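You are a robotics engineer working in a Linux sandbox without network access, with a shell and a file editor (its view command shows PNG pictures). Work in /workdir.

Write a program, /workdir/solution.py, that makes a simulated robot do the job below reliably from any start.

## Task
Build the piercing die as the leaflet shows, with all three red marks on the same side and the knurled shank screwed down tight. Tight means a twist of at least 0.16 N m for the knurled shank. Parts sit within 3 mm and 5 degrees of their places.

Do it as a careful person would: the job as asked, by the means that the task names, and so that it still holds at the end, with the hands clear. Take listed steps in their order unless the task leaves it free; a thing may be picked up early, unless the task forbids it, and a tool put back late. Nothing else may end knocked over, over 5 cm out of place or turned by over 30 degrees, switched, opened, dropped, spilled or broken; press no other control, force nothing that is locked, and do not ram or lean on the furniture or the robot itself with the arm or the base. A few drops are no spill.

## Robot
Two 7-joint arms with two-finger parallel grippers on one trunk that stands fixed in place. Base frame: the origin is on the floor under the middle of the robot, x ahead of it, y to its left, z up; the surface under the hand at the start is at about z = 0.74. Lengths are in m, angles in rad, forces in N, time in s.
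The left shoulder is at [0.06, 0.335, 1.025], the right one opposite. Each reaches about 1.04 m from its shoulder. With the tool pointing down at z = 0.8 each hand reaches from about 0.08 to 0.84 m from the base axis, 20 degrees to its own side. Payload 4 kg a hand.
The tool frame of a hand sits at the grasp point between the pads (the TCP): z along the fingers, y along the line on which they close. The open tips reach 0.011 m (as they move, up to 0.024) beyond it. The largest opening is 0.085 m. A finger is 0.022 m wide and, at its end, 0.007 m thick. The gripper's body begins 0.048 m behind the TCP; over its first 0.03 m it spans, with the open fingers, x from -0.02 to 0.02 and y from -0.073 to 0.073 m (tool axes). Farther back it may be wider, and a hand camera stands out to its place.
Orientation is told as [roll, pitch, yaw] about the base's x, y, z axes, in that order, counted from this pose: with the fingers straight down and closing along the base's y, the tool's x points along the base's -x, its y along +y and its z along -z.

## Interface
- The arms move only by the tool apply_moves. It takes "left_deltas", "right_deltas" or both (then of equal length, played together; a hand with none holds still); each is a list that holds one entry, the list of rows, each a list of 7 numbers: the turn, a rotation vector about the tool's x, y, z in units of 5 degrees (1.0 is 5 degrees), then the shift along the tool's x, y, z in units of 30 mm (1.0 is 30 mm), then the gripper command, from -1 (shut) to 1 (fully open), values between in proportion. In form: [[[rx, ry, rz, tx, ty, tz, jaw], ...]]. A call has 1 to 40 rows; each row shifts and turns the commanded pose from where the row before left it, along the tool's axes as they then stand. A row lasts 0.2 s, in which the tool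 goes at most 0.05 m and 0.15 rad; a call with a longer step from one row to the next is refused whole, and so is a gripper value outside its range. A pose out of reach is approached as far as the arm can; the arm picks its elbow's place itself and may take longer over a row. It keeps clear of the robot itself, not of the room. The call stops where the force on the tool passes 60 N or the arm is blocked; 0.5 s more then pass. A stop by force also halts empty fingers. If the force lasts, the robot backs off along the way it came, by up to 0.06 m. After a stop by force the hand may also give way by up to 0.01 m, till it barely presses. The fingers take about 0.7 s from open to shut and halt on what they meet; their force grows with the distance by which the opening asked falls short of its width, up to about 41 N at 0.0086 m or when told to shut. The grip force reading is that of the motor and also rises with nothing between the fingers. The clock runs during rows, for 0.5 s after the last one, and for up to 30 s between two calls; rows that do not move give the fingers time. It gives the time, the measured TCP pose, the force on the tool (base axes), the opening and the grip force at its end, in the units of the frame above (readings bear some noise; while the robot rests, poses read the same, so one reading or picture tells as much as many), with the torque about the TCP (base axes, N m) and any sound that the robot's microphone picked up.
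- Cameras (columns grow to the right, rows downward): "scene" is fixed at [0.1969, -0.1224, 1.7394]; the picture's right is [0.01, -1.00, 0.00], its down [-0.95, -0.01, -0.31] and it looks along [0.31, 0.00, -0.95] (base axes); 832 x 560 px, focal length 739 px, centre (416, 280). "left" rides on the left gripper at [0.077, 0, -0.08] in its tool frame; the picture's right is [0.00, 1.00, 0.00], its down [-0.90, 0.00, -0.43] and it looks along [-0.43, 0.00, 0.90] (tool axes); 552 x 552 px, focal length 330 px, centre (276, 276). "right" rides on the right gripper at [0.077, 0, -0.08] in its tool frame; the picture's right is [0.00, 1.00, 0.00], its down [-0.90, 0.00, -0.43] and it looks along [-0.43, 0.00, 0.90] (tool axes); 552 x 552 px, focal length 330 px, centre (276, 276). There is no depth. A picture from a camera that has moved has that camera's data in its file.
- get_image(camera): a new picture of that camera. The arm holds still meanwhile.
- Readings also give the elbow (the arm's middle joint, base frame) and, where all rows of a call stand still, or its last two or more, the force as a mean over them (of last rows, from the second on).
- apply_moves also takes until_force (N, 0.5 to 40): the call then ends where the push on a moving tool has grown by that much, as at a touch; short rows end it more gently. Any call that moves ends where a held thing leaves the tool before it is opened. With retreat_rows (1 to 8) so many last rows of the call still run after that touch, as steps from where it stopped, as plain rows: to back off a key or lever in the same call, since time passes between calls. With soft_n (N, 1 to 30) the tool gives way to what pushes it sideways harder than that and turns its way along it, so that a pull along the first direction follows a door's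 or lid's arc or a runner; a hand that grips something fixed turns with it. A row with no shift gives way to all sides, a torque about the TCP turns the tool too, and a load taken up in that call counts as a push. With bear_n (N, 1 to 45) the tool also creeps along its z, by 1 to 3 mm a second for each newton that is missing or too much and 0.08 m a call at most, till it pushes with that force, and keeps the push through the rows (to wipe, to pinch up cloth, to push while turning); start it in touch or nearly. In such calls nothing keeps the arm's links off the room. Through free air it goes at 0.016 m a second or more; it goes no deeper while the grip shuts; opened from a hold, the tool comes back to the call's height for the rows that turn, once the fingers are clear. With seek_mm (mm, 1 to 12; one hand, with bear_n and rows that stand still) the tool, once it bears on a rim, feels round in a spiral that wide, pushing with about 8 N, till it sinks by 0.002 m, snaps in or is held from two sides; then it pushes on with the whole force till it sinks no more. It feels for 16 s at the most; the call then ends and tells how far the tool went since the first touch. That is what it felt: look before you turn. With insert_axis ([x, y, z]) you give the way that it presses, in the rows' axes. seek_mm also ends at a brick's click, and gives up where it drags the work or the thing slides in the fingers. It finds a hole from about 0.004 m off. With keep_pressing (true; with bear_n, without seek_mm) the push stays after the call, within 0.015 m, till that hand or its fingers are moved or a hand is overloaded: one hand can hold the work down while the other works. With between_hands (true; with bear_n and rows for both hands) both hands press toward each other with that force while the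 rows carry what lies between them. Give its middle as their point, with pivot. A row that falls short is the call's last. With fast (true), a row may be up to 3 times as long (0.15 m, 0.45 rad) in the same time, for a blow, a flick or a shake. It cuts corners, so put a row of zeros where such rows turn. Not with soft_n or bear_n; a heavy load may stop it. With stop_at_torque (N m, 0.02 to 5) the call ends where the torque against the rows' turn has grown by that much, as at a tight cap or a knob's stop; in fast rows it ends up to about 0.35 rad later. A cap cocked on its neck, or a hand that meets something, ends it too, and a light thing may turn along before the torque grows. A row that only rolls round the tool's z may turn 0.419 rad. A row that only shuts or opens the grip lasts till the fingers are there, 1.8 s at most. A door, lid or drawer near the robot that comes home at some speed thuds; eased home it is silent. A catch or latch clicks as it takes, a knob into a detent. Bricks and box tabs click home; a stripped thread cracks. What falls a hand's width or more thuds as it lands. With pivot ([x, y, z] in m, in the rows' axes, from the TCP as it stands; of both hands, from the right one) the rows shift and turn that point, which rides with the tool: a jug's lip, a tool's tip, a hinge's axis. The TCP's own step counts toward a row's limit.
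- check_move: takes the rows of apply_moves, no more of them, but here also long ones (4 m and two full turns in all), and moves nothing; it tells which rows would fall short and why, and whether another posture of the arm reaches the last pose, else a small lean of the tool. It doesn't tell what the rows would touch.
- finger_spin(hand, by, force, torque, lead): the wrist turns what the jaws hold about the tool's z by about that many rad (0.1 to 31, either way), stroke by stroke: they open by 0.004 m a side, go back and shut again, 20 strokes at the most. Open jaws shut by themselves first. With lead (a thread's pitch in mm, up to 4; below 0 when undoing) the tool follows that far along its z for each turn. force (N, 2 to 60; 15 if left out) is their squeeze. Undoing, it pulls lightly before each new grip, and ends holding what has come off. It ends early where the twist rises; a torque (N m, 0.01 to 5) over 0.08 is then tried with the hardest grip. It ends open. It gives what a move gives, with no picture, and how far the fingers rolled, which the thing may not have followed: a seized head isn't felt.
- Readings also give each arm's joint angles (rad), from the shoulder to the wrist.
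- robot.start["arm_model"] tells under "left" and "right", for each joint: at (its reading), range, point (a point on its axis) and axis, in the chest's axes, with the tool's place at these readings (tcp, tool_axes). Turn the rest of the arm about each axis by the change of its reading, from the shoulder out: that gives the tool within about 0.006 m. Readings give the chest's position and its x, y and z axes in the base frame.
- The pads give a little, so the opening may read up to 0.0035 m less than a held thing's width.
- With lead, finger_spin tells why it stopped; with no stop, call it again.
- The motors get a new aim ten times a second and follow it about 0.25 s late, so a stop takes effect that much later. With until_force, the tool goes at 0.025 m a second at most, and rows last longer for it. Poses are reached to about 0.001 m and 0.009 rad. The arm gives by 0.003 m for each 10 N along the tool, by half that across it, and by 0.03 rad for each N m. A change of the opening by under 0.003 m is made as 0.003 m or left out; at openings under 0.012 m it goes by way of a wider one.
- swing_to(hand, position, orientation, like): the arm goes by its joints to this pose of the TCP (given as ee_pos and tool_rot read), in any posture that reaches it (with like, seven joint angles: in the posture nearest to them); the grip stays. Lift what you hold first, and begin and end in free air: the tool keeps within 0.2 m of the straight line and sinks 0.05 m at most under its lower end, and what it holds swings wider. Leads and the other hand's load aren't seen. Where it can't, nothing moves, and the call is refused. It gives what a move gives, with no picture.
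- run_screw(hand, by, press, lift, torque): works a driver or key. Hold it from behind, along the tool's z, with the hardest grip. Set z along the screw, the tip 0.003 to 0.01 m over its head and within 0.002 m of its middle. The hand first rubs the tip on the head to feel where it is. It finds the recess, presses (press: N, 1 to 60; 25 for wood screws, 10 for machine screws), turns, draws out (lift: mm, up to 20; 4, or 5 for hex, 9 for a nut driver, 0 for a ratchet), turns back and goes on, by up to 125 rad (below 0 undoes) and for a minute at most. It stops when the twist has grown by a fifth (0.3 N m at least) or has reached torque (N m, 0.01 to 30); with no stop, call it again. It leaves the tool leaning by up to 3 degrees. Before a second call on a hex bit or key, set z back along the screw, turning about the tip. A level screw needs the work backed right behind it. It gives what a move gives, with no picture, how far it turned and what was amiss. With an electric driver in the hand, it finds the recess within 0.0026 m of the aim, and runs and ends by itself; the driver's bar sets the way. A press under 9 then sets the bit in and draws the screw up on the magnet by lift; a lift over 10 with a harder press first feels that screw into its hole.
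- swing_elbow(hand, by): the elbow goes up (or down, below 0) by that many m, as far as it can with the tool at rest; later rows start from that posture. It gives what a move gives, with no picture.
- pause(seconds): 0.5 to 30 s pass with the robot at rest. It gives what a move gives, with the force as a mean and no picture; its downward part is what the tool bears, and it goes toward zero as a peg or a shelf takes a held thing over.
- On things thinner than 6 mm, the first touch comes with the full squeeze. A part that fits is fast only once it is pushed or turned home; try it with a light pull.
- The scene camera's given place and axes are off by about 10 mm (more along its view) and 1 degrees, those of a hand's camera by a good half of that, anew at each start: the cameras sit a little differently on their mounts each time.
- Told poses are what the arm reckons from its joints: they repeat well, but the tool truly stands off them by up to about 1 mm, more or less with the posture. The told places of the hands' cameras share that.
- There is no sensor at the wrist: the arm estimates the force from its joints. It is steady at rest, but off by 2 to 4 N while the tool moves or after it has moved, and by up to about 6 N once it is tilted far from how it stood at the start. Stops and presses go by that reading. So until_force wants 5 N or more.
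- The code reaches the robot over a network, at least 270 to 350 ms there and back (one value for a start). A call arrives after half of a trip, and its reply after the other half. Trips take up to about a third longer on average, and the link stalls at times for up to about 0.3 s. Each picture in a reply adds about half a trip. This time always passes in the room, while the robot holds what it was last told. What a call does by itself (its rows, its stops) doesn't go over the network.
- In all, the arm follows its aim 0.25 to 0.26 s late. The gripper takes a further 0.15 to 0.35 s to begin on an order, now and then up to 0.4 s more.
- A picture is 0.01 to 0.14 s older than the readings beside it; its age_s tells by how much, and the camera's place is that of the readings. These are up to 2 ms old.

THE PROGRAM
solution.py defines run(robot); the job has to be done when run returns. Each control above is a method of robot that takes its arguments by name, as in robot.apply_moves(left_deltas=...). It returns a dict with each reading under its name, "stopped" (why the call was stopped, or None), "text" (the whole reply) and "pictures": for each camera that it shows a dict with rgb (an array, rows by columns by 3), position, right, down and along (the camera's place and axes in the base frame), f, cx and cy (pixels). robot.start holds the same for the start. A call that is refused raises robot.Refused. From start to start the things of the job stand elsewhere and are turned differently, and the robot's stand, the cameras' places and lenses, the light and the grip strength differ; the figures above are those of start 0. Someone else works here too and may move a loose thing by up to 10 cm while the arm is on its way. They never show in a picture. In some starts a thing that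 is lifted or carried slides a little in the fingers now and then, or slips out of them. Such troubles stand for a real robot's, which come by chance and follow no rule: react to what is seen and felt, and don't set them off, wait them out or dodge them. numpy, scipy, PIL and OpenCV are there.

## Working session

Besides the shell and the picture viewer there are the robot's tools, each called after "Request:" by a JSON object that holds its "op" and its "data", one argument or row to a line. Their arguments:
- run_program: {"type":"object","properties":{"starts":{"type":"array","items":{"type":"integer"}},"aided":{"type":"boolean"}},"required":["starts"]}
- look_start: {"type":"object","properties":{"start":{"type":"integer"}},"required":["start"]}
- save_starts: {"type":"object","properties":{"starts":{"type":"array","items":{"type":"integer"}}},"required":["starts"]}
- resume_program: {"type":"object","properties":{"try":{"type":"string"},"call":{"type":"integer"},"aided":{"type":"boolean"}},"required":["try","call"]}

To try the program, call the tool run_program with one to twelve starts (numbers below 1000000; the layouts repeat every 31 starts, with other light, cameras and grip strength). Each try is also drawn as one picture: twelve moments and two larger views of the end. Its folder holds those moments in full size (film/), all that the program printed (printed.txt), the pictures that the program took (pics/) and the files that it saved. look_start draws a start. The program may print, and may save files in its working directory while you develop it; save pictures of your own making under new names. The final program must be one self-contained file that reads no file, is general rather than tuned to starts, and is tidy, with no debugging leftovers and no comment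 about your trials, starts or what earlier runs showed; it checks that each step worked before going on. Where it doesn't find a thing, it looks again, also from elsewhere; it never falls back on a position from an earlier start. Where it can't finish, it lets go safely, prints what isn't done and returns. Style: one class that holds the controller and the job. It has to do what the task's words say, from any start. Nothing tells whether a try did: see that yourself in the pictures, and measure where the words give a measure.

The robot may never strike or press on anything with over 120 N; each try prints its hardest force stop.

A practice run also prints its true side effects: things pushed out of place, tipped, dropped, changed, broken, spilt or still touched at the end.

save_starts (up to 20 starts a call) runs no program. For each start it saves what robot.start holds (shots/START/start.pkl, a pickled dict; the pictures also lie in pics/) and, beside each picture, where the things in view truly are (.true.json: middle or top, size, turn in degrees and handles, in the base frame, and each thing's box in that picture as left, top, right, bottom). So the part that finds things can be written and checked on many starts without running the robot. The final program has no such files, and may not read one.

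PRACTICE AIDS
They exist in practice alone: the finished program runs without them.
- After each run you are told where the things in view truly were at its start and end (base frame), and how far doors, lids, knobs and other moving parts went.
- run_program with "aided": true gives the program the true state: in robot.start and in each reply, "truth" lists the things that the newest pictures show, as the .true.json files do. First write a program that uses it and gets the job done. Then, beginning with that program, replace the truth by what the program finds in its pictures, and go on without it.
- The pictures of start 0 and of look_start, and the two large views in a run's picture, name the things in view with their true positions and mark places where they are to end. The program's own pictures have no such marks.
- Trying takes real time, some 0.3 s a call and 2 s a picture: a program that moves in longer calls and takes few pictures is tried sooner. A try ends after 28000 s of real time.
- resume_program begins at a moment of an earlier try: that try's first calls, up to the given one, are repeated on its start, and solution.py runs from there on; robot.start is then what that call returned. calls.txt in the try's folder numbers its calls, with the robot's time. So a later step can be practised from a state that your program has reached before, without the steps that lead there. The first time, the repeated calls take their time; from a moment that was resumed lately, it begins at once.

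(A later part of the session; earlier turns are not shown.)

```bash
cd /workdir && sed -n 421,900p dev/vision.py
```

```text
    best = np.arange(len(points)), (np.sqrt(peaks) * np.exp(-0.4 * (steps / reach) ** 2)).argmax(1)
    bend = np.minimum(before[best] - 2 * here[best] + after[best], -1e-6)
    offset = steps[best[1]] + np.clip(0.125 * (before[best] - after[best]) / bend, -0.2, 0.2)
    found = pixels + offset[:, None] * across
    strength = np.clip((peaks[best] - 0.5) / 1.5, 0, 1) * sample(view.fresh, found[None])[0]
    return Record(points=points, across=across / closeness ** 2, found=found, lengths=lengths,
                  strength=strength)


def support(view, items, scene):
    """The share of the things' visible outline that the picture bears out."""
    match = match_edges(view, items, scene, 1.5)
    return float(match.strength @ match.lengths / max(match.lengths.sum(), 30)) if match else 0.0


def evidence(view, item, scene):
    """The length of a thing's outline that the picture bears out, less that which it lacks."""
    match = match_edges(view, [item], scene, 1.25)
    return float((2 * match.strength - 1) @ match.lengths) if match else 0.0


def has_colour(values, colour):
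    return ((values >= colour[0]) & (values <= colour[1])).all(-1)


def colour_share(view, points, scene, colour):
    pixels = visible_pixels(view, points, scene)
    return has_colour(sample(view.colour, pixels[None]), colour).mean() if len(pixels) else 1.0


def likeness(view, items, scene):
    """From 0 to 1, how well outline and colour show the things where they are thought to be."""
    main = items[0]
    colour = colour_share(view, surface(main, 0.75), without(scene, main), main.shape.colour)
    return support(view, items, scene) * min(1.0, 0.85 + colour)


def mark_share(view, item, scene):
    """How much of the thing's red mark shows in its place."""
    x, z = item.shape.mark
    pixels = visible_pixels(view, apply(item.pose, line_edge((x, -12, z), (x, 12, z))[:, :3]),
                            scene + [item])
    if not len(pixels):
        return 0.0
    _, red, yellow = sample(view.lab, pixels[None])[0].T
    return np.mean((red > 10) & (red > 0.6 * yellow))


def solve(misfit, values, spread, matches, scale):
    """Robust least squares on edge misfits, held near zero by the values' spread."""
    spread = np.maximum(spread, 1e-6)
    trust = np.concatenate([match.strength * np.minimum(match.lengths / 6, 0.6) for match in matches])
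    for _ in range(3):
        error = misfit(values)
        slope = np.array([misfit(values + step) - error for step in np.diag(spread * 1e-3)]).T * 1e3
        weight = trust / (1 + (error / scale) ** 2)
        matrix = slope.T @ (weight[:, None] * slope) + np.eye(len(values))
        pull = slope.T @ (weight * error) + values / spread
        values = values - spread * np.linalg.solve(matrix, pull)
    return values


def misfit_of(view, match, motion):
    return ((project(view, apply(motion, match.points)) - match.found) * match.across).sum(1)


def refine(views, items, scene, spread, frame=None, reaches=(6, 4, 2.5, 1.5)):
    """Move things as one body onto the pictures' edges, and return their likeness.

    spread tells how far they may shift along and turn about the frame's axes.
    """
    frame = shift(*middle(items[0])) if frame is None else frame
    values = np.zeros(6)
    for reach in reaches:
        pairs = [(view, match) for view in views if (match := match_edges(view, items, scene, reach))]
        if not pairs:
            return 0.0
        undo = inverse(frame @ nudge(values))
        values = solve(lambda v: np.concatenate([misfit_of(*pair, frame @ nudge(v) @ undo)
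                                                 for pair in pairs]),
                       values, spread, [match for _, match in pairs], max(0.5, reach / 3))
        for item in items:
            item.pose = frame @ nudge(values) @ undo @ item.pose
    return min(likeness(view, items, scene) for view in views)


def turned_to_mark(views, item, pose, scene):
    """Of a marked plate's like turns about a pose, the one that its holes and mark bear out.

    Its two faces look alike, so a fallen plate is taken to have rolled the easiest way.
    """
    def nearness(other):
        return np.diag(inverse(before) @ other.pose)[:3] @ (1, b / a, 1.5)

    def merit(other):
        return 0.003 * nearness(other) + sum(
            support(view, [other], scene) + 0.2 * mark_share(view, other, scene) for view in views)

    a, b, _, top = item.shape.solids[0]
    before, faces = item.pose, [pose]
    if item.last_held is not None:
        before, faces = item.last_held, [pose, pose @ shift(z=top) @ turn(x=np.pi)]
    angles = np.arange(0, 6, np.pi / 2 if a == b else np.pi)
    best = [max((thing(item.kind, face @ turn(z=angle)) for angle in angles), key=merit) for face in faces]
    return max(best, key=nearness).pose


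def find_leaflet(view):
    """The leaflet on its stand, told by its paper and the wood before and beside it; or None."""
    def votes(points, colour):
        points = (places[:, None] + points).reshape(-1, 3)
        pixels = project(view, points).reshape(len(places), -1, 2)
        agree = np.where(has_colour(sample(view.colour, pixels), colour), 1, -1.5)
        return (agree * in_picture(view, points).reshape(agree.shape)).mean(1)

    a, b, _, thickness = SHAPES["leaflet"].solids[0]
    stand = turn(y=-LEAFLET_SLOPE) @ shift(a, 0, -thickness)
    across = np.outer((-1, 1), (30, 90, 150, b - 20, b - 5)).ravel()
    paper = apply(stand, [(up - a, y, thickness) for up in (4, 12, 30, 100, 200) for y in across])
    wood = ([(-x, y, 0) for x in (4, 12, 30) for y in across]
            + [(x, side * (b + y), 0) for x in (0, 30, 60) for y in (20, 80) for side in (-1, 1)])
    places = np.pad(grid_around((900, 0), 320, 8), [(0, 0), (0, 1)], constant_values=TABLE)
    fits = []
    for yaw in np.arange(-0.6, 0.61, 0.04):
        scores = np.minimum(votes(apply(turn(z=yaw), paper), PAPER), votes(apply(turn(z=yaw), wood), WOOD))
        fits.append((scores.max(), shift(*places[scores.argmax()]) @ turn(z=yaw) @ stand))
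    score, pose = max(fits, key=first)
    return thing("leaflet", pose) if score > 0.4 else None


def fit_mount(sightings, scene):
    """The camera mount by which several (view, thing) show one thing on the table, and its pose."""
    matches = [match_edges(view, [item], scene, 1.5) for view, item in sightings]
    guess = sightings[0][1].pose

    def pose_of(values):
        return shift(*guess[:2, 3] + values[6:8], TABLE) @ turn(z=yaw_of(guess) + values[8])

    def misfit(values):
        return np.concatenate([
            misfit_of(Record(pose=view.told @ nudge(values[:6]), lens=view.lens), match,
                      pose_of(values) @ inverse(item.pose))
            for (view, item), match in zip(sightings, matches)])

    values = np.zeros(9)
    for scale in (50, 3, 0.7):
        values = solve(misfit, values, [8, 8, 8, 0.012, 0.012, 0.012, 20, 20, 0.1], matches, scale)
    return Record(mount=nudge(values[:6]), pose=pose_of(values), misfit=np.mean(abs(misfit(values))))


def plan_view(view, slack):
    """The picture's edges, sorted by direction, as if the camera looked straight down."""
    focal, half = view.lens[0, 0], 450
    axis = view.pose[:3, 2]
    corner = np.clip(focal * axis[:2] / -axis[2], -1.2 * focal, 1.2 * focal) - half
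    rays = np.array([[1, 0, corner[0]], [0, 1, corner[1]], [0, 0, -focal]])
    warp = view.lens @ view.pose[:3, :3].T @ rays

    def warped(image):
        return cv2.warpPerspective(image, warp, (2 * half, 2 * half),
                                   flags=cv2.INTER_LINEAR | cv2.WARP_INVERSE_MAP)

    lab = warped(view.lab)
    valid = cv2.erode(np.floor(warped(np.ones_like(view.fresh)) + 0.01), np.ones((5, 5)))
    dx, dy = cv2.Sobel(lab, -1, 1, 0) / 8, cv2.Sobel(lab, -1, 0, 1) / 8
    xx, xy, yy = (np.einsum("ijk,ijk->ij", a, b) for a, b in ((dx, dx), (dx, dy), (dy, dy)))
    size = np.hypot(xx - yy, 2 * xy)
    strength = valid * warped(view.fresh) / (size + 6)
    disc = cv2.getStructuringElement(cv2.MORPH_ELLIPSE, (2 * slack + 1,) * 2)
    edges = []
    for angle in np.float32(np.arange(12) * np.pi / 6):
        agree = (yy - xx) * np.cos(angle) - 2 * xy * np.sin(angle)
        layer = cv2.dilate(strength * np.maximum(agree - 0.6 * size, 0) / 0.4, disc)
        edges.append(np.pad(cv2.GaussianBlur(layer, (0, 0), 0.7 * slack)[1:-1, 1:-1], 1))
    return Record(focal=focal, corner=corner, edges=np.array(edges))


def levels_under(kind, grid, scene, eye):
    """The levels on which a thing could rest, each with its places of the grid."""
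    def at(level):
        return np.c_[grid, np.full(len(grid), level)]

    grid = grid[in_sight(at(TABLE + 10), eye, [item for item in scene if item.kind == "leaflet"])]
    levels, bare = [], np.ones(len(grid), bool)
    for plate in scene:
        if kind in STEPS and not plate.shape.round and tilt_of(plate.pose) < 0.05:
            over = distance_to(plate, at(middle(plate)[2])) < 0
            levels.append((plate.pose[2, 3] + round(plate.shape.height), grid[over]))
            bare &= ~over
    if kind == "upper die shoe":
        levels.append((TABLE + REST_HEIGHT, grid))
        for pillar in [item for item in scene if item.kind == "guide pillar" and item.last_held is not None][:1]:
            near = distance_to(pillar, at(middle(pillar)[2])) < 100
            levels += [(pillar.pose[2, 3] + share * pillar.shape.height, grid[near]) for share in (0.7, 1)]
    return [level for level in levels + [(TABLE, grid[bare])] if len(level[1])]


def rough_poses(view, group, attitudes, scene, centre, radius):
    """Poses near the centre at which the outline of group(pose), seen from above, fits best."""
    kind = group(np.eye(4))[0].kind
    form, eye = SHAPES[kind], view.pose[:3, 3]
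    step = np.clip(form.radius / 12, 1.5, 5)
    zoom = view.lens[0, 0] / (eye[2] - TABLE)
    flat = plan_view(view, int(np.clip(round(0.7 * step * zoom), 1, 6)))

    def cells(points, places):
        scale = np.float32(flat.focal / np.maximum(eye[2] - points[:, 2], 20))
        return tuple(np.clip(np.float32(points[:, k] - eye[k]) * scale + places[:, k, None] * scale
                             - np.float32(flat.corner[k] - 0.5), 0, len(flat.edges[0]) - 1).astype(np.int32)
                     for k in (1, 0))

    busy = np.min([cv2.dilate(layer, np.ones((int(2.4 * form.size * zoom),) * 2))
                   for layer in np.max(flat.edges.reshape(2, 6, *flat.edges.shape[1:]), 1)], 0) > 0.45
    grid = np.float32(grid_around(centre, radius, step))
    found = []
    for attitude, (level, places) in itertools.product(attitudes, levels_under(kind, grid, scene, eye)):
        places = places[busy[cells(middle(group(shift(z=level) @ attitude)[0])[None], places)][:, 0]]
        spins = 1 if form.round and abs(attitude[2, 2]) > 0.999 else np.clip(3 * form.size // step, 24, 72)
        for yaw in np.arange(spins if len(places) else 0) * 2 * np.pi / spins:
            items = group(shift(z=level) @ turn(z=yaw) @ attitude)
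            points, stretches, weights = outlines(items, UP * (level + 2000), items)
            run = np.cumsum(weights * norm(stretches[:, :2], axis=1) ** 0.5)
            layer = np.int32(np.rint(np.arctan2(stretches[:, 1], stretches[:, 0]) * 12 / np.pi)) % 12
            short_list = places
            for count, kept in ((11, 1500), (80, 100)):
                chosen = np.searchsorted(run, (np.arange(count) + 0.5) / count * run[-1])
                scores = flat.edges[(layer[chosen], *cells(points[chosen], short_list))].mean(1)
                order = np.argsort(-scores)[:kept]
                short_list, scores = short_list[order], scores[order]
            for _ in range(3):
                best = scores.argmax()
                found.append((float(scores[best]), shift(*short_list[best]) @ items[0].pose))
                scores[norm(short_list - short_list[best], axis=1) < 10] = 0
    poses = []
    for score, pose in sorted(found, key=lambda entry: -entry[0])[:200]:
        if score > 0.25 and not any(is_near(pose, other, 10, 0.3) for other in poses):
            poses.append(pose)
            yield pose


def plausibility(view, item, scene):
    """Less than 1 for a thing that is mostly hidden or not surrounded by wood."""
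    points = outline(item, view.pose[:3, 3])[0]
    seen = len(visible_pixels(view, points, without(scene, item))) / max(len(points), 1)
    ring = circle_edge(*middle(item)[:2], TABLE, item.shape.size + 25)[:, :3]
    return min(1.0, 0.5 + seen) * min(1.0, 0.6 + colour_share(view, ring, scene, WOOD))


def is_borne(item, scene):
    """Whether a thing touches the table or another thing, as it must, and is not sunk in it."""
    def heights(points):
        return np.min([points[:, 2] - TABLE] + [distance_to(other, points) for other in scene], axis=0)

    return (heights(surface(item)).min() < 4 and surface(item)[:, 2].min() > TABLE - 4
            and np.mean(heights(surface(item, 0.7)) < -1.5) < 0.4)


def search(views, family, scene, centre, radius):
    """Poses at which pictures show a thing with what it carries, as (quality, pose), best first."""
    def group(pose):
        return [thing(item.kind, pose @ inverse(family[0].pose) @ item.pose) for item in family]

    def fitted(pose, some_views, spread):
        items = group(pose)
        refine(some_views, items, scene + items, spread, reaches=(9, 6, 4, 2.5, 1.5)[small:])
        return items

    def rated(items, some_views, doubt=0.0):
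        shares = [likeness(view, items, scene + items) for view in some_views]
        if (small or kind == "shoe rest") and min(shares) > 0.4:
            shares = [likeness(discounting(view, scene, items), items, scene + items) for view in some_views]
        quality = min(np.mean(shares), min(shares) + 0.08)
        quality *= max(plausibility(view, items[0], scene + items) for view in some_views)
        if len(some_views) > 1 and not is_borne(items[0], scene):
            doubt += 0.3
        return quality - doubt, items[0].pose

    kind, small = family[0].kind, family[0].shape.round
    lean = 0.3 if kind in STEPS else 0.03
    level, free = (5, 5, 0, 0, 0, 0.1), (12, 12, 12, lean, lean, 0.1)
    hits, (usual, rare) = [], fallen_poses(kind)
    for attitudes, view in itertools.product((usual, rare), views[::-1]):
        if not attitudes or any(quality > 0.85 for quality, _ in hits):
            break
        rough = discounting(view, scene) if small else view
        for pose in itertools.islice(rough_poses(rough, group, attitudes, scene, centre, radius), 14):
            if attitudes is usual:
                hits.append(rated(fitted(pose, views, level), views))
                if hits[-1][0] > 0.95:
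                    break
                if small and abs(pose[2, 2]) < 0.9 and view is views[-1]:  # it may still have been rolling
                    hits.append(rated(fitted(pose, [view], level), [view], 0.12))
            items = fitted(pose, [view], free)
            if likeness(view, items, scene + items) > 0.5:
                hits.append(rated(fitted(items[0].pose, views, free), views, 0.05))
    return sorted(hits, key=lambda hit: -hit[0])
```

```bash
cd /workdir && sed -n 1,400p dev/job.py
```

```text
# ---------------------------------------------------------------- arm and hand

WAY_DOWN = shifts(UP, (5, 10, 18, 30, 50, 75, 100))
SHOVE_LEANS = (0, 0.12, 0.25, 0.5, 0.8, -0.12, -0.25, -0.4)


def tool_pose(reading, hand):
    pose = shift(*np.multiply(reading[hand + "_ee_pos"], 1000))
    pose[:3, :3] = Rotation.from_euler("xyz", reading[hand + "_tool_rot"]).as_matrix()
    return pose @ turn(y=np.pi)


def tool_at(x, y, z, lean_x, lean_y, yaw):
    return shift(x, y, z) @ turn(lean_x, lean_y) @ turn(z=yaw) @ turn(y=np.pi)


def tool_leaning(hand, point, lean, yaw):
    """The tool at a point, leaning toward its shoulder."""
    bearing = posture_of(hand, tool_at(*point, 0, 0, 0)).bearing
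    return tool_at(*point, lean * np.sin(bearing), -lean * np.cos(bearing), yaw)


def posture_of(hand, tools):
    """How the arm stands at one or many tool poses; roll is 0 with the camera outward."""
    axis, front = tools[..., :3, 2], tools[..., :3, 0]
    line = tools[..., :3, 3] - WRIST_TO_TOOL * axis - np.multiply(SHOULDER, (1, SIDES[hand], 1))
    stretch = norm(line, axis=-1)
    bearing = np.arctan2(line[..., 1], line[..., 0])
    slope = np.arcsin(line[..., 2] / stretch) - np.arccos(np.clip(
        (stretch ** 2 + FOREARM ** 2 - UPPER_ARM ** 2) / (2 * stretch * FOREARM), -1, 1))
    outward = axis[..., 0] * np.cos(bearing) + axis[..., 1] * np.sin(bearing)
    bend = np.arccos(np.clip(outward * np.cos(slope) + axis[..., 2] * np.sin(slope), -1, 1))
    level = front[..., :2] + axis[..., :2] * front[..., 2:] / (1 + 1e-9 - axis[..., 2:])
    roll = wrapped(np.arctan2(level[..., 1], level[..., 0]) - bearing)
    return Record(stretch=stretch, bearing=bearing, bend=bend, roll=roll,
                  lean=np.arccos(np.clip(-axis[..., 2], -1, 1)))


def effort(hand, tools):
    """How awkward tool poses are for the arm; infinite where they are out of its reach."""
    arm = posture_of(hand, tools)
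    across = -SIDES[hand] * tools[..., 1, 3]
    cost = (arm.lean * (1.7 + arm.lean) + 0.04 * arm.roll ** 2 + np.maximum(arm.stretch - 675, 0) / 80
            + np.maximum(across, 0) / 600 + 2 * np.maximum(0.4 - arm.bend, 0))
    possible = ((arm.stretch > 280) & (arm.stretch < 720) & (arm.bend > 0.15) & (arm.bend < 1.9)
                & (abs(arm.roll) < 2.4) & (arm.lean < 1.1) & (across < 240))
    return np.where(possible, cost, np.inf)


def tools_between(hand, start, goal, step, angle):
    """Poses from start to goal that keep the wrist's roll within its range."""
    ends = []
    for tool in (start, goal):
        arm = posture_of(hand, tool)
        lean = np.cross(tool[:3, 2], UP)[:2] / np.sinc(arm.lean / np.pi)
        ends.append(np.r_[tool[:3, 3], lean, arm.bearing + arm.roll + np.pi])
    way = ends[1] - ends[0]
    count = 2 + int(max(norm(way[:3]) / step, norm(way[3:]) / angle))
    return np.array([tool_at(*values) for values in np.linspace(*ends, count)])


def rows_along(hand, start, tools, opening, step=None):
    """Rows through tool poses: one for each, or short ones that slow down on a stretched arm."""
    rows = []
    for tool in tools:
        way, twist = tool[:3, 3] - start[:3, 3], rotation_of(inverse(start) @ tool)
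        ease = np.clip((770 - posture_of(hand, tool).stretch) / 140, 0.35, 1)
        count = 1 + int(max(norm(way) / min(step, 30 * ease), norm(twist) / 0.145 / ease)) if step else 1
        for _ in range(count):
            row = np.r_[twist / np.radians(5), way @ start[:3, :3] / 30] / count
            rows.append(row.tolist() + [2 * opening / OPEN - 1])
            start = shift(*way / count) @ start @ turn(*twist / count)
    return rows


def tip_length(opening):
    """How far the finger tips reach beyond the tool's point."""
    return np.sqrt(57.2 ** 2 - (opening / 2 - 5.4) ** 2) - 32.8


def finger_blinds(tool, opening):
    """Boxes round fingers and palm, for what they hide from the hand's camera."""
    tip, half = tip_length(opening), opening / 2
    boxes = [(12.5, half - 1.2, half + 15, tip - 40, tip + 1.5), (20, half, half + 36, -60, tip - 38),
             (33, -1, 45, -100, -50)]
    return [Record(shape=shape([(x, (outer - inner) / 2, back, front)], BLACK),
                   pose=tool @ shift(y=side * (inner + outer) / 2))
            for x, inner, outer, back, front in boxes for side in (-1, 1)]


def hand_balls(opening):
    """Fingers, gripper, camera and wrist as rows of centre and radius in the tool frame."""
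    tip, half = tip_length(opening), opening / 2
    balls = [(x, half + y, tip - back, 0) for back in (0, 6, 14, 24, 34)
             for x in (-11, -5, 0, 5, 11) for y in ((0, 7, 13) if back else (0, 7))]
    balls += [(x, half + 17, tip - 44, 14) for x in (-6, 6)]
    balls += [(0, 12, -66, 20), (0, 35, -66, 20), (0, 55, -56, 20), (55, 25, -172, 28)]
    balls += [(x, -y, z, radius) for x, y, z, radius in balls]
    balls += [(77, 0, -84, 22), (60, 0, -120, 25), (-55, 0, -130, 28), (0, 0, -110, 42)]
    return np.array(balls + [(0, 0, z, 50) for z in (-160, -220, -290)], float)


def gaps(tools, balls, scene):
    """The room that the balls have at each tool pose (columns) to the table and each thing."""
    points = balls[:, :3] @ tools[:, :3, :3].transpose(0, 2, 1) + tools[:, None, :3, 3]
    distances = [points[..., 2] - TABLE] + [
        distance_to(item, points.reshape(-1, 3)).reshape(len(tools), -1) for item in scene]
    return (np.array(distances) - balls[:, 3]).min(2)


def roomiest(tools, costs, limit, openings, scene):
    """Of the tool poses that the hand can come down to, the one of least cost: (cost, pose)."""
    balls = np.vstack([hand_balls(opening) for opening in openings])
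    usable = (costs < limit) & (gaps(tools, balls, [])[0] > 0.5)
    if usable.any():
        tools, room = tools[usable], gaps(tools[usable], balls, scene)
        costs = np.where(room.min(0) > 0.5, costs[usable] + 0.06 * np.maximum(6 - room, 0).sum(0), np.inf)
        for index in np.argsort(costs)[:np.sum(costs < limit)]:
            if gaps(WAY_DOWN @ tools[index], balls, scene).min() > 0.5:
                return costs[index], tools[index]
    return np.inf, None


def grips_of(kind):
    """The ways to hold a part, each with the tool's pose in the part's frame."""
    form, overlap = SHAPES[kind], SHAPES[kind].overlap
    a, b, bottom, top = form.solids[-1]
    sides = [0] if form.round else [0, 1, 2, 3] if a == b else [1, 3]
    pitches = [-15, -5, 5, 15] + list(range(-170, 181, 10))
    skews = [0, 7, -7, 14, -14, 20, -20, 25, -25] if b > a else [0]
    offsets = [0, -4, 4, -8, 8] if form.round else [0, -10, 10]
    heights = [top - overlap / 2] + [0.6 * top] * (top > 100)
    by_ends = [(0, 0, np.pi / 2, top / 2)] * (form.round and top < 65)
    axis = np.outer(np.arange(bottom, top) + 0.5, UP)
    for side, pitch, skew, height in [*itertools.product(sides, pitches, np.radians(skews), heights), *by_ends]:
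        width = 2 * a * np.cos(skew) + top * abs(np.sin(skew))
        tip = tip_length(width)
        aimed = (shift(z=height) @ turn(z=side * np.pi / 2) @ turn(x=skew)
                 @ turn(y=np.pi + np.radians(pitch)))
        for offset, short in itertools.product(offsets, (0, 2.5, 5, 8, 11)):
            tool = aimed @ shift(offset, 0, overlap / 2 - short - tip)
            x, _, z = apply(inverse(tool), axis).T
            contact = np.sum((abs(x) < 11) & (z < tip) & (z > tip - 36))
            if contact < (14 if skew and b else min(5, overlap - 1)):
                continue
            cost = (2 * max(0, 1 - contact / min(overlap, len(axis))) + 0.04 * (abs(offset) + short)
                    + (1 + abs(skew)) * bool(skew) + bool(offset and b) + 0.3 * (height != heights[0]))
            for room, extra in ((20, 0), (10, 0.3)):
                yield Record(tool=tool, width=width, least=min(width, 2 * a) - 4,
                             opening=width + room, cost=cost + extra)


def slides(item, scene, radius):
    """The short slides over the table that leave a thing clear of others and near its home."""
    ways = np.array([shift(*way) for way in grid_around((0, 0), radius, radius / 5) if norm(way) <= radius])
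    room, length = gaps(ways, surface_balls(item), scene)[1:].min(0), norm(ways[:, :2, 3], axis=1)
    near = norm((ways @ item.pose - item.home)[:, :2, 3], axis=1) < 44
    return ways[(length == 0) | near & (room > min(8, room[length.argmin()]))]


def looks_down(tool, point):
    """Whether the hand's camera sees a place steeply enough to tell how far off it is."""
    return unit(apply(tool, CAMERA) - point)[2] > 0.6


def escapes(part, scene):
    """The slides that take a part toward open ground, best first."""
    if part.kind == "upper die shoe":  # it pushes its light rest along
        scene = [item for item in scene if "rest" not in item.kind]
    body, lengths, found = surface_balls(part), np.arange(0, 150, 5), []
    for heading in np.arange(72) * np.pi / 36:
        way = turn(z=heading)[:3, 0]
        room = gaps(shifts(way, lengths), body, scene)[1:].min(0)
        cost = (0.1 * lengths - np.minimum(room, 30) + 5 * way @ part.pose[:3, 2]
                + 0.15 * norm(middle(part) + np.outer(lengths, way) - EASY_PLACE, axis=1))
        useless = (lengths < 25) | (room < min(room[0] + 8, 20)) & (cost > cost[0] - 3)
        cost[useless | (np.minimum.accumulate(room) < min(room[0], 0) - 1)] = np.inf
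        if cost.min() < np.inf:
            found.append((cost.min(), way * lengths[cost.argmin()]))
    return [slide for _, slide in sorted(found, key=first)]


def retreats(item, part, scene):
    """The slides that take a thing clearly farther from a part, best first."""
    ways = slides(item, without(scene, part), 32)
    gain = gaps(inverse(ways), surface_balls(part), [item])[1] - distance_to(item, surface(part)).min()
    gain -= 0.4 * norm(ways[:, :3, 3], axis=1)
    return [ways[index, :3, 3] for index in np.argsort(-gain)[:3] if gain[index] > 3]


def shoves(item, slide, scene, load):
    """Ways to push a thing and its load along with shut fingers, best first: (hand, start, end)."""
    balls, way, steps = hand_balls(0), unit(slide), np.arange(0, 150, 5)
    across, top = np.cross(UP, way) * max(1, item.shape.size / 35), surface(item)[:, 2].max()
    options = []
    for hand, lean, twist, aside, depth in itertools.product(
            SIDES, SHOVE_LEANS, np.arange(4) * np.pi / 2, (0, 5, -5, 9, -9, 12, -12), (11, 7)):
        tip = np.r_[middle(item)[:2], top - depth] + aside * across
        tool = tool_leaning(hand, tip, lean, np.arctan2(way[1], way[0]) + twist) @ shift(z=-tip_length(0))
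        cost = effort(hand, shifts(way, (-item.shape.size / 2, norm(slide))) @ tool).max()
        options.append((cost + 0.1 * (abs(aside) - depth), hand, tool))
    for cost, hand, tool in sorted(options, key=first):
        if cost == np.inf:
            break
        backward = shifts(-way, steps) @ tool
        for index in np.flatnonzero(gaps(backward, balls, [item])[1] < 1.5)[-1:]:
            for run_up in (7, 4):
                start = shift(*-run_up * way) @ backward[index]
                path = shifts(way, np.linspace(0, norm(slide) + run_up, 25)) @ start
                if (gaps(WAY_DOWN @ start, balls, scene + load + [item]).min() > 0.5
                        and gaps(path, balls, scene).min() > 0.5):
                    yield hand, start, path[-1]
                    break


def seat_pose(seat):
    return seat.carrier.pose @ seat.at


def is_in(part, seat):
    """Whether a part is somewhere on its guided way down into a seat."""
    for pose in inverse(seat_pose(seat)) @ like_poses(part.kind, part.pose, 1):
        angle = tilt_of(pose) if part.shape.round else norm(rotation_of(pose))
        if norm(pose[:2, 3]) < 3 and -3 < pose[2, 3] < max(seat.depth - 3, 2) and angle < 0.08:
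            return True
    return False


# ---------------------------------------------------------------- the job

class Failure(Exception):
    """The job cannot be finished."""


class Setback(Failure):
    """A step did not work out; it may be tried again."""


class DieBuilder:
    """Controls the arms, of which one works while the other is parked, and builds the die."""

    def __init__(self, robot):
        self.robot = robot
        self.reading = robot.start
        self.aims = {hand: tool_pose(robot.start, hand) for hand in SIDES}
        self.mounts = {camera: np.eye(4) for camera in (*SIDES, "scene")}
        self.hand = "right"
        self.opening = OPEN
        self.held = None
        self.base = thing("lower die shoe", np.eye(4))
        self.scene = [self.base]
        self.built = [self.base]
        self.rest = None
        self.bad_picks, self.falls = [], []
        self.chance = np.random.default_rng(0)

    # ------------------------------------------------------------ moving

    @property
    def tool(self):
        return tool_pose(self.reading, self.hand)

    @property
    def aim(self):
        return self.aims[self.hand]

    @property
    def width(self):
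        return 1000 * self.reading[self.hand + "_width"]

    def move(self, tools, step=30.0, **guard):
        """Go through tool poses on straight lines; False if something stopped the hand."""
        rows = rows_along(self.hand, self.aim, tools, self.opening, step)
        for begin in range(0, len(rows), 40):
            deltas = {self.hand + "_deltas": [rows[begin:begin + 40]]}
            self.reading = self.robot.apply_moves(**deltas, **guard)
            if self.reading["stopped"]:
                break
        error = inverse(tools[-1]) @ self.tool
        if self.reading["stopped"] or norm(error[:3, 3]) > (8 if guard else 3):
            self.aims[self.hand] = self.tool
        else:
            gain = 0 if guard else 0.35
            self.aims[self.hand] = tools[-1] @ nudge(gain * np.r_[error[:3, 3], rotation_of(error)])
        if self.held:
            self.check_grip()
        return not self.reading["stopped"]

    def check_grip(self):
        part = self.held.part
        self.put(part, self.tool @ self.held.pose)
        part.last_held = part.pose.copy()
        if self.width > self.held.least and "left the tool" not in str(self.reading["stopped"]):
            return
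        self.held = None
        self.bad_picks.clear()
        part.pose[2, 3] += TABLE + 40 - middle(part)[2]
        self.falls.append(middle(part))
        for item in without(self.scene, *self.built):
            item.doubted |= item.kind in STEPS and norm(middle(item) - middle(part)) < 100
        raise Setback(f"the {part.kind} slipped out of the fingers")

    def rise(self, height, step=15.0, **guard):
        return self.move([shift(z=height) @ self.aim], step, **guard)

    def set_fingers(self, opening):
        self.opening = float(min(opening, OPEN))
        row = [0.0] * 6 + [2 * self.opening / OPEN - 1]
        self.reading = self.robot.apply_moves(**{self.hand + "_deltas": [[row]]})

    def obstacles(self):
        return self.others(self.held.part) if self.held else self.scene

    def lifts_to_clear(self, tools, opening):
        """How far each pose must be raised for the hand and its load to be in free air."""
        balls = np.vstack([hand_balls(opening), hand_balls(self.width)])
        if self.held:
            balls = np.vstack([balls, surface_balls(thing(self.held.part.kind, self.held.pose))])
        lifts, low = np.zeros(len(tools)), np.ones(len(tools), bool)
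        while low.any():
            room = gaps(tools[low] + np.multiply.outer(lifts[low], shift(z=1) - np.eye(4)),
                        balls, self.obstacles())
            room[0] -= 25 if self.held else 50
            missing = 20 - room.min(0)
            lifts[low] += np.where(missing > 0, missing + 2, 0)
            low[low] = missing > 0
        return lifts

    def travel(self, goal, opening=OPEN):
        """Go to a tool pose over everything that stands on the table."""
        opening = self.opening if self.held else opening
        tools = tools_between(self.hand, self.aim, goal, 28, 0.13)
        heights = tools[:, 2, 3] + self.lifts_to_clear(tools, opening)
        heights = np.max([np.pad(heights, 1, "edge")[k:k + len(tools)] for k in range(3)], axis=0)
        tools[:, 2, 3] = np.minimum(np.maximum.accumulate(heights),
                                    np.maximum.accumulate(heights[::-1])[::-1])
        if opening != self.opening and tools[0, 2, 3] > self.aim[2, 3] + 10:
            self.move(tools[:1])
        self.opening = opening
        if not self.move([*tools, goal]):
            raise Setback("the arm was stopped on its way")
        for _ in range(2):
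            if is_near(self.tool, goal, 2.5, 0.03):
                return
            self.move([goal], step=10)
        if not is_near(self.tool, goal, 4, 0.05):
            raise Setback("the arm did not reach its pose")

    def in_reach(self, hand, goals):
        """Ask the robot whether an arm can go through these poses once the other is parked."""
        ends = [self.aims[hand], *goals]
        tools = np.vstack([tools_between(hand, *leg, 150, 0.6)[1:] for leg in zip(ends, goals)])
        rows = rows_along(hand, ends[0], tools, OPEN)
        answer = self.robot.check_move(**{hand + "_deltas": [rows[:40]]})["text"]
        return "short" not in answer or (hand != self.hand and "other arm" in answer)

    def park(self):
        self.travel(tool_at(400, 450 * SIDES[self.hand], 1030, 0, 0, np.pi))

    def use(self, hand):
        if hand != self.hand:
            self.park()
            self.hand = hand

    def unfold(self):
        """Bring both arms into the elbow-up posture at their parking places."""
        for self.hand, side in SIDES.items():
            with suppress(self.robot.Refused):
                self.reading = self.robot.swing_to(
                    hand=self.hand, position=[0.4, 0.45 * side, 1.03], orientation=[0, 0, np.pi],
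                    like=[0.3 * side, 0.15, 0, 1.85, 0, 1.15, 0.3])
                self.aims[self.hand] = self.tool
            self.park()

    # ------------------------------------------------------------ seeing

    def look(self, camera=None):
        blinds = [] if camera else finger_blinds(self.tool, self.width)
        camera = camera or self.hand
        picture = self.robot.get_image(camera=camera)["pictures"][camera]
        return make_view(picture, self.mounts[camera], blinds)

    def look_at(self, point, roll=0.0, distance=120.0, aside=(0, 0), hand=None):
        """Point a hand at a place from the given distance and take a picture."""
        options = []
        for side, lean, twist in itertools.product([hand] if hand else SIDES, np.arange(0, 1, 0.07),
                                                   (0, np.copysign(1.2, roll))):
            bearing = posture_of(side, tool_at(*point, 0, 0, 0)).bearing
            tool = tool_leaning(side, point, lean, bearing + roll + twist + np.pi)
            tool = tool @ inverse(shift(*aside, distance))
            tool = shift(z=self.lifts_to_clear(tool[None], OPEN)[0]) @ tool
            screens = [item for item in self.scene if distance_to(item, [point])[0] > 5]
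            hidden = not in_sight(np.array([point]), apply(tool, CAMERA), screens)[0]
            cost = effort(side, tool) + 0.4 * (side != self.hand) + 0.6 * abs(twist) + 2 * hidden
            options.append((cost, side, tool))
        cost, side, tool = min(options, key=first)
        if np.isinf(cost):
            raise Setback("no hand can look at the place")
```

```bash
cd /workdir && sed -n 401,780p dev/job.py
```

```text
        self.use(side)
        self.travel(tool)
        return self.look()

    def survey(self, near):
        """Pictures of the least seen parts of the table round a place, with the areas to search."""
        grid = np.pad(grid_around((630, 0), 640, 16), [(0, 0), (0, 1)], constant_values=TABLE + 6)
        grid = grid[abs(grid[:, 0] - 630) < 320]
        grid = grid[in_sight(grid, EASY_PLACE + 5000 * UP, self.scene)]
        grid = grid[np.min([distance_to(item, grid) for item in self.scene], axis=0) > 8]
        chance = np.exp(-norm((grid - near)[:, :2], axis=1) / 120)
        for roll in (0.3, -0.3, 1.1, -1.1) * 8:
            place = grid[chance.argmax()]
            distance = norm(grid - place, axis=1)
            chance[distance < 40] *= 0.3
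            with suppress(Setback):
                view = self.look_at(place, roll, 190)
                seen = in_picture(view, grid) & in_sight(grid, view.pose[:3, 3], self.scene + view.blinds)
                chance[seen & (distance < 200)] *= 0.1
                yield view, place, 220

    def family(self, item):
        """A thing and all that it carries."""
        return [item] + [member for other in self.scene if other.carrier is item
                         for member in self.family(other)]

    def others(self, item):
        return without(self.scene, *self.family(item))

    def put(self, item, pose):
        motion = pose @ inverse(item.pose)
        for member in self.family(item):
            member.pose = motion @ member.pose

    def hits(self, views, item, centre, radius):
        """Poses at which the pictures show a thing near a place, with their quality."""
        return search(views, self.family(item), self.others(item), centre, radius)

    def spot(self, views, item, centre, radius, least=0.7):
        """Search pictures for a thing and move it to where it shows: how well it does, or 0."""
        for quality, pose in self.hits(views, item, centre, radius)[:1]:
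            if quality > least:
                if item.shape.mark:
                    pose = turned_to_mark(views, item, pose, self.others(item))
                self.put(item, pose)
                return quality
        return 0.0

    def track(self, views, item, least=0.68):
        """Correct the pose of a thing that should be about where it was; False if it is not."""
        before, fits = item.pose, []
        spin = 0 if item.shape.round and abs(before[2, 2]) > 0.999 else 0.04
        for play, reaches, doubt in ((3, (6, 4, 2.5, 1.5), 0), (5, (12, 8, 5, 2.5, 1.5), 0.08)):
            quality = refine(views, [item], self.scene, (play, play, 0, 0, 0, spin), reaches=reaches)
            fits.append((quality - doubt, item.pose))
            item.pose = before
            if quality > max(least, 0.68):
                break
        quality, pose = max(fits, key=first)
        if quality > least:
            self.put(item, pose)
        return quality > least

    def study(self, item, radius):
        """Look for a thing near its supposed place from two sides: (quality, pose, pictures)."""
        centre, supposed = middle(item), item.pose
        distance = 50 + 0.8 * max(item.shape.size, radius)
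        try:
            views = [self.look_at(centre, roll, distance) for roll in (-0.7, 0.7)]
        except Setback:
            return 0.0, supposed, []
        taken = [middle(other) for other in self.others(item) if other.kind == item.kind]
        for pose in [supposed] * bool(item.carrier) + item.likely:
            self.put(item, pose)
            if all(norm(middle(item) - place) > 10 for place in taken) and self.track(views, item, 0.85):
                return 1.0, item.pose, views
        self.put(item, supposed)
        item.carrier = None
        return self.spot(views, item, centre, radius, 0.55), item.pose, views

    def locate(self, item):
        """Find a thing, looking from ever more places; returns the pictures that show it.

        A faint sighting is believed once other places have shown nothing better.
        """
        survey, tried, least = self.survey(middle(item)), [], 0.7
        best = self.study(item, 120)
        while best[0] <= least:
            view, *area = next(survey, [None])
            if not view:
                raise Failure(f"the {item.kind} is nowhere to be seen")
            for quality, pose in self.hits([view], item, *area)[:4]:
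                place = middle(thing(item.kind, pose))
                if quality > 0.58 and best[0] <= 0.7 and all(
                        norm(place - other) > 25 or quality > before + 0.1 for before, other in tried):
                    tried.append((quality, place))
                    self.put(item, pose)
                    best = max(best, self.study(item, 50), key=first)
            least *= 0.965
        self.put(item, best[1])
        return best[2]

    def clear_doubts(self):
        views = []
        for item in self.scene:
            if item.doubted and not (item.carrier and any(self.track([view], item, 0.85) for view in views)):
                views = self.locate(item)
                if self.rest and norm(middle(self.rest) - middle(item)) < 150:
                    self.spot(views, self.rest, middle(self.rest), 100)
            item.doubted = False

    def calibrate(self, hand):
        """Find how the hand's camera sits, from pictures of the lower shoe and its mark."""
        sightings = []
        for roll, distance, aside in CALIBRATION_VIEWS:
            with suppress(Setback):
                view = self.look_at(middle(self.base), roll * SIDES[hand], distance, aside, hand)
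                if self.spot([view], self.base, middle(self.base), 120):
                    sightings.append((view, thing(self.base.kind, self.base.pose)))
        if len(sightings) < 3 or max(mark_share(*sighting, []) for sighting in sightings) < 0.5:
            return False
        fit = fit_mount(sightings, without(self.scene, self.base))
        if fit.misfit > 1.2:
            return False
        self.mounts[hand], self.base.pose = fit.mount, fit.pose
        return True

    def take_stock(self):
        """Find the kit and the leaflet, and calibrate both hand cameras."""
        centre, overview = np.array([560, 0, TABLE]), self.look("scene")
        leaflet = find_leaflet(overview)
        loose = [thing(kind, shift(*centre[:2])) for kind in (
            "pillar board", "upper die shoe", "punch board", "knurled shank")]
        self.scene += loose + [part for item in loose for part in kit_on(item)] + [leaflet] * bool(leaflet)
        missing = [self.base] + loose
        for view, *area in itertools.chain([(overview, centre, 640)], self.survey(centre)):
            missing = [item for item in missing if not self.spot([view], item, *area)]
            if not missing:
                break
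        else:
            raise Failure(f"the {missing[0].kind} is nowhere to be seen")
        rough = [middle(item) for item in loose]
        for hand in ("right", "left"):
            views = self.survey(middle(self.base))
            while not self.calibrate(hand):
                if not any(self.spot([view], self.base, *area) for view, *area in views):
                    raise Failure("the lower die shoe is nowhere to be seen")
        for item in loose:
            self.locate(item)
            if item.kind == "upper die shoe" and abs(item.pose[2, 3] - TABLE - REST_HEIGHT) < 3:
                self.rest = thing("shoe rest", item.pose @ shift(z=-REST_HEIGHT))
                self.scene += [self.rest] + kit_on(self.rest)
        if leaflet:
            errors = np.subtract([middle(item) for item in loose], rough)
            self.put(leaflet, shift(*np.median(errors, axis=0)[:2]) @ leaflet.pose)
        for item in self.scene:
            item.home = item.pose

    # ------------------------------------------------------------ handling

    def plan(self, part, goal, hover):
        """The best hand and grip to take a part and lower it to a pose, or None."""
        grips = list(grips_of(part.kind))
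        in_part = np.array([grip.tool for grip in grips])[:, None]
        ends = [like_poses(part.kind, pose) @ in_part for pose in (part.pose, goal)]
        nearby = [[item for item in self.others(part)
                   if distance_to(item, [pose[:3, 3]])[0] < 260] for pose in (part.pose, goal)]
        lifts = shift(z=HOVER), shift(z=hover)
        options = []
        for hand in SIDES:
            efforts = [np.maximum(effort(hand, tools), effort(hand, lift @ tools))
                       for tools, lift in zip(ends, lifts)]
            for bad in self.bad_picks:
                efforts[0] += 2.0 * (norm((ends[0] - bad)[..., :3, :3], axis=(-1, -2)) < 0.5)
            for grip, *per_end in zip(grips, *efforts, *ends):
                cost = grip.cost + 0.1 * (hand != self.hand)
                options.append((cost + per_end[0].min() + per_end[1].min(), cost, hand, grip, per_end))
        best = Record(cost=np.inf)
        for bound, cost, hand, grip, per_end in sorted(options, key=first):
            if bound >= best.cost:
                break
            if gaps(grip.tool[None], hand_balls(grip.width + 3), [thing(part.kind, np.eye(4))])[1] < 0.5:
                continue
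            pick_costs, place_costs, picks, places = per_end
            extra, pick = roomiest(picks, pick_costs, best.cost - cost - place_costs.min(),
                                   (grip.width, grip.opening), nearby[0])
            if pick is None or gaps(WAY_DOWN @ pick, hand_balls(grip.opening), [part])[1].min() < 0.5:
                continue
            more, place = roomiest(places, place_costs, best.cost - cost - extra,
                                   (grip.width, grip.width + 8), nearby[1])
            if place is not None and self.in_reach(hand, [lifts[0] @ pick, pick, lifts[1] @ place, place]):
                best = Record(cost=cost + extra + more, hand=hand, grip=grip, pick=pick, place=place)
        return best if best.cost < np.inf else None

    def take(self, part, plan):
        """Grip a part as planned, after a last look at it."""
        self.bad_picks.append(plan.pick)
        self.use(plan.hand)
        self.travel(shift(z=HOVER) @ plan.pick, plan.grip.opening)
        planned, part.doubted = part.pose, True
        if not self.track([self.look()], part, 0.68 if part.carrier else 0.5):
            self.bad_picks.pop()
            if part.carrier:
                part.carrier.doubted = True
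            raise Setback(f"the {part.kind} is not where it was")
        pick = part.pose @ inverse(planned) @ plan.pick
        if not self.move([shift(z=25) @ pick, pick], step=5, until_force=10):
            self.rise(HOVER)
            raise Setback(f"the fingers met something at the {part.kind}")
        self.set_fingers(0)
        if not plan.grip.least < self.width < plan.grip.width + 3:
            self.set_fingers(plan.grip.opening)
            raise Setback(f"the fingers missed the {part.kind}")
        error = inverse(self.tool) @ pick
        pose = nudge([error[0, 3], 0, error[2, 3], 0, rotation_of(error)[1], 0])
        self.held = Record(part=part, pose=pose @ inverse(plan.grip.tool), least=plan.grip.least)
        part.carrier = None
        part.likely.append(part.pose)
        self.rise(25, step=8)

    def let_go(self):
        self.held = None
        self.set_fingers(self.width + 8)
        self.rise(HOVER)

    def set_down(self, tool):
        """Lower the held part onto the table at a tool pose, and let go."""
        self.travel(shift(z=20) @ tool)
        self.move([shift(z=-2) @ tool], step=3, until_force=6)
        self.let_go()

    def free_place(self, part):
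        """A place on the table with room round it and in easy reach."""
        grid = grid_around(EASY_PLACE, 440, 20)
        grid = np.c_[grid, np.full(len(grid), TABLE)][abs(grid[:, 0] - EASY_PLACE[0]) < 150]
        room = np.min([distance_to(item, grid) for item in self.others(part)], axis=0)
        cost = (4 * np.maximum(part.shape.size + 70 - room, 0) + 0.5 * norm(grid - middle(part), axis=1)
                + 0.4 * norm(grid - EASY_PLACE, axis=1) + 30 * self.chance.random(len(grid)))
        return grid[cost.argmin()]

    def lay_aside(self):
        """Put the held part down as it is."""
        part = self.held.part
        foot = np.r_[middle(part)[:2], surface(part)[:, 2].min()]
        self.set_down(shift(*self.free_place(part) - foot) @ self.tool)

    def shove(self, item, slide):
        """Push a thing along with shut fingers; False if they have no room for that."""
        ways = shoves(item, slide, self.others(item), self.family(item)[1:])
        for hand, start, end in itertools.islice(ways, 3):
            if self.in_reach(hand, [shift(z=HOVER) @ start, start, end]):
                self.use(hand)
                self.travel(shift(z=HOVER) @ start, 0.0)
                if self.move([start], step=5, until_force=10):
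                    item.doubted = True
                    self.move([end], step=4, until_force=15 if item.shape.round else 35)
                    self.put(item, shift(*slide) @ item.pose)
                    self.move([shift(*-6 * unit(slide)) @ self.aim], step=4)
                self.rise(HOVER)
                return True
        return False

    def draw(self, board, slide):
        """Press on a board with shut fingers and draw it along; False if they have no room."""
        spots = np.pad(grid_around((0, 0), 40, 10), [(0, 0), (0, 1)])
        top, options = apply(board.pose, UP * (board.shape.height + 8)), []
        for hand in SIDES:
            tools = np.array([tool_leaning(hand, top + spot, lean, yaw) @ shift(z=-tip_length(0))
                              for spot in spots for lean in (0, 0.25) for yaw in np.arange(8) * np.pi / 4])
            costs = effort(hand, tools) + effort(hand, shift(*slide) @ tools)
            costs += 0.05 * np.repeat(norm(spots, axis=1), 16)
            options.append((*roomiest(tools, costs, np.inf, [0.0], self.scene), hand))
        _, tool, hand = min(options, key=first)
        if tool is None:
            return False
        self.use(hand)
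        self.travel(shift(z=20) @ tool, 0.0)
        self.rise(-35, step=4, until_force=6)
        board.doubted, pressing = True, shift(z=-2) @ self.aim
        self.move([pressing, shift(*slide) @ pressing], step=2, until_force=30)
        self.put(board, shift(*slide) @ board.pose)
        self.rise(HOVER)
        return True

    def frees(self, item, slide, part):
        """Whether the fingers could take a part once a thing beside it is slid away."""
        pose = item.pose
        self.put(item, shift(*slide) @ pose)
        plan = self.plan(part, part.pose, 0)
        self.put(item, pose)
        return plan is not None

    def set_free(self, part):
        """Make room for the fingers by sliding the part, or a thing beside it, a little."""
        part.doubted, part.carrier = True, None
        self.bad_picks.clear()
        moves = [(1, part, slide) for slide in escapes(part, self.others(part))]
        for item in self.scene:
            beside = (distance_to(item, surface(part)).min() < 30
                      and surface(part)[:, 2].min() < TABLE + item.shape.height - 3)
            if beside and (item.kind in KITS or item is self.base):
                moves += [(0 if self.frees(item, slide, part) else self.chance.uniform(0.9, 2), item, slide)
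                          for slide in retreats(item, part, self.others(item))]
        for _, item, slide in sorted(moves, key=first):
            if self.shove(item, slide) or item.kind in KITS and self.draw(item, slide):
                return
        raise Setback(f"the fingers have no room at the {part.kind}")

    def turn_over(self, part):
        """Lay a part that no grip brings to its seat in a free place, as upright as can be."""
        place = self.free_place(part)
        poses = resting_poses(part.kind) if self.plan(part, part.pose, 0) else []
        for pose, yaw in itertools.product(poses, (0, 0.9, -0.9, 1.8, -1.8, 3.1)):
            if part.shape.round and abs(pose[2, 2]) > 0.999 and (yaw or part.shape.solids[0][0] < 5):
                continue
            if plan := self.plan(part, shift(*place) @ turn(z=yaw + np.pi * part.shape.round) @ pose, 20):
                self.take(part, plan)
                self.set_down(plan.place)
                self.bad_picks.clear()
                return
        self.set_free(part)

    def measure_held(self, view):
        """Correct the pose of the part in the fingers if it has clearly slid or swung."""
        part, expected = self.held.part, self.held.part.pose
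        frame = self.tool @ shift(z=tip_length(self.width) - part.shape.overlap / 2)
        refine([view], [part], self.scene, (0.3, 0.3, 0.3, 0.002, 0.004, 0.002), frame, (2, 1.5))
        if support(view, [part], self.scene) < 0.9:
            still = evidence(view, part, self.scene)
            twist = 0.005 if part.shape.round else 0.04
            fits = [(still + 0.3 * abs(still) + 30, expected)]
            for sag, swing in itertools.product((-3, 0, 3, 6, 10), (0, -0.1, 0.1, -0.25, 0.25, -0.5, 0.5)):
                part.pose = shift(z=-sag) @ frame @ turn(y=swing) @ inverse(frame) @ expected
                refine([view], [part], self.scene, (0.5, 0.3, 2, twist, 0.06, twist), frame)
                doubt = tilt_of(inverse(expected) @ part.pose)
                fits.append((evidence(view, part, self.scene) * (1 - 0.7 * doubt), part.pose))
            expected = max(fits, key=first)[1]
        part.pose, self.held.pose = expected, inverse(self.tool) @ expected

    def tool_for(self, goal):
        """The nearest tool pose that brings the held part to the goal."""
        part = self.held.part
        if part.shape.round:
            goal = min(like_poses(part.kind, goal, 1), key=lambda pose: tilt_of(inverse(pose) @ part.pose))
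            goal = goal @ turn(z=yaw_of(inverse(goal) @ part.pose))
        return goal @ inverse(self.held.pose)

    # ------------------------------------------------------------ assembling

    def sight_die(self, view, carrier):
        """Correct the poses of the die and of its part that takes the next one."""
        if not looks_down(self.tool, apply(carrier.pose, UP * carrier.shape.height)):
            return True
        seen = self.track([view], self.base)
        return (carrier is not self.base and self.track([view], carrier, 0.65)) or seen

    def line_up(self, seat):
        """Bring the held part squarely over its seat, by pictures that show both."""
        for _ in range(4):
            view = self.look()
            self.measure_held(view)
            if not seat.hidden and not self.sight_die(view, seat.carrier):
                if not self.spot([view], self.base, middle(self.base), 120):
                    self.base.doubted = True
                    raise Setback("the die is not where it was")
            goal = shift(z=seat.depth + 12) @ self.tool_for(seat_pose(seat))
            if is_near(self.tool, goal, 6, 0.05):
                return
            self.travel(goal)
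        raise Setback(f"the {self.held.part.kind} cannot be lined up with its seat")

    def insert(self, seat, drop):
        """Lower the held part into its seat, lifting and looking again where it catches."""
        for x, y in POKES:
            self.line_up(seat)
            home = shift(x, y) @ self.tool_for(seat_pose(seat))
            self.move([shift(z=seat.depth + 5) @ home, shift(z=drop - 2) @ home], 4, until_force=8)
            if (self.tool - home)[2, 3] > drop + 1.5:
                self.move([shift(z=drop - 5) @ home], 3, until_force=20)
            if (self.tool - home)[2, 3] < max(drop + 1.5, seat.depth - 8, 2.5):
```

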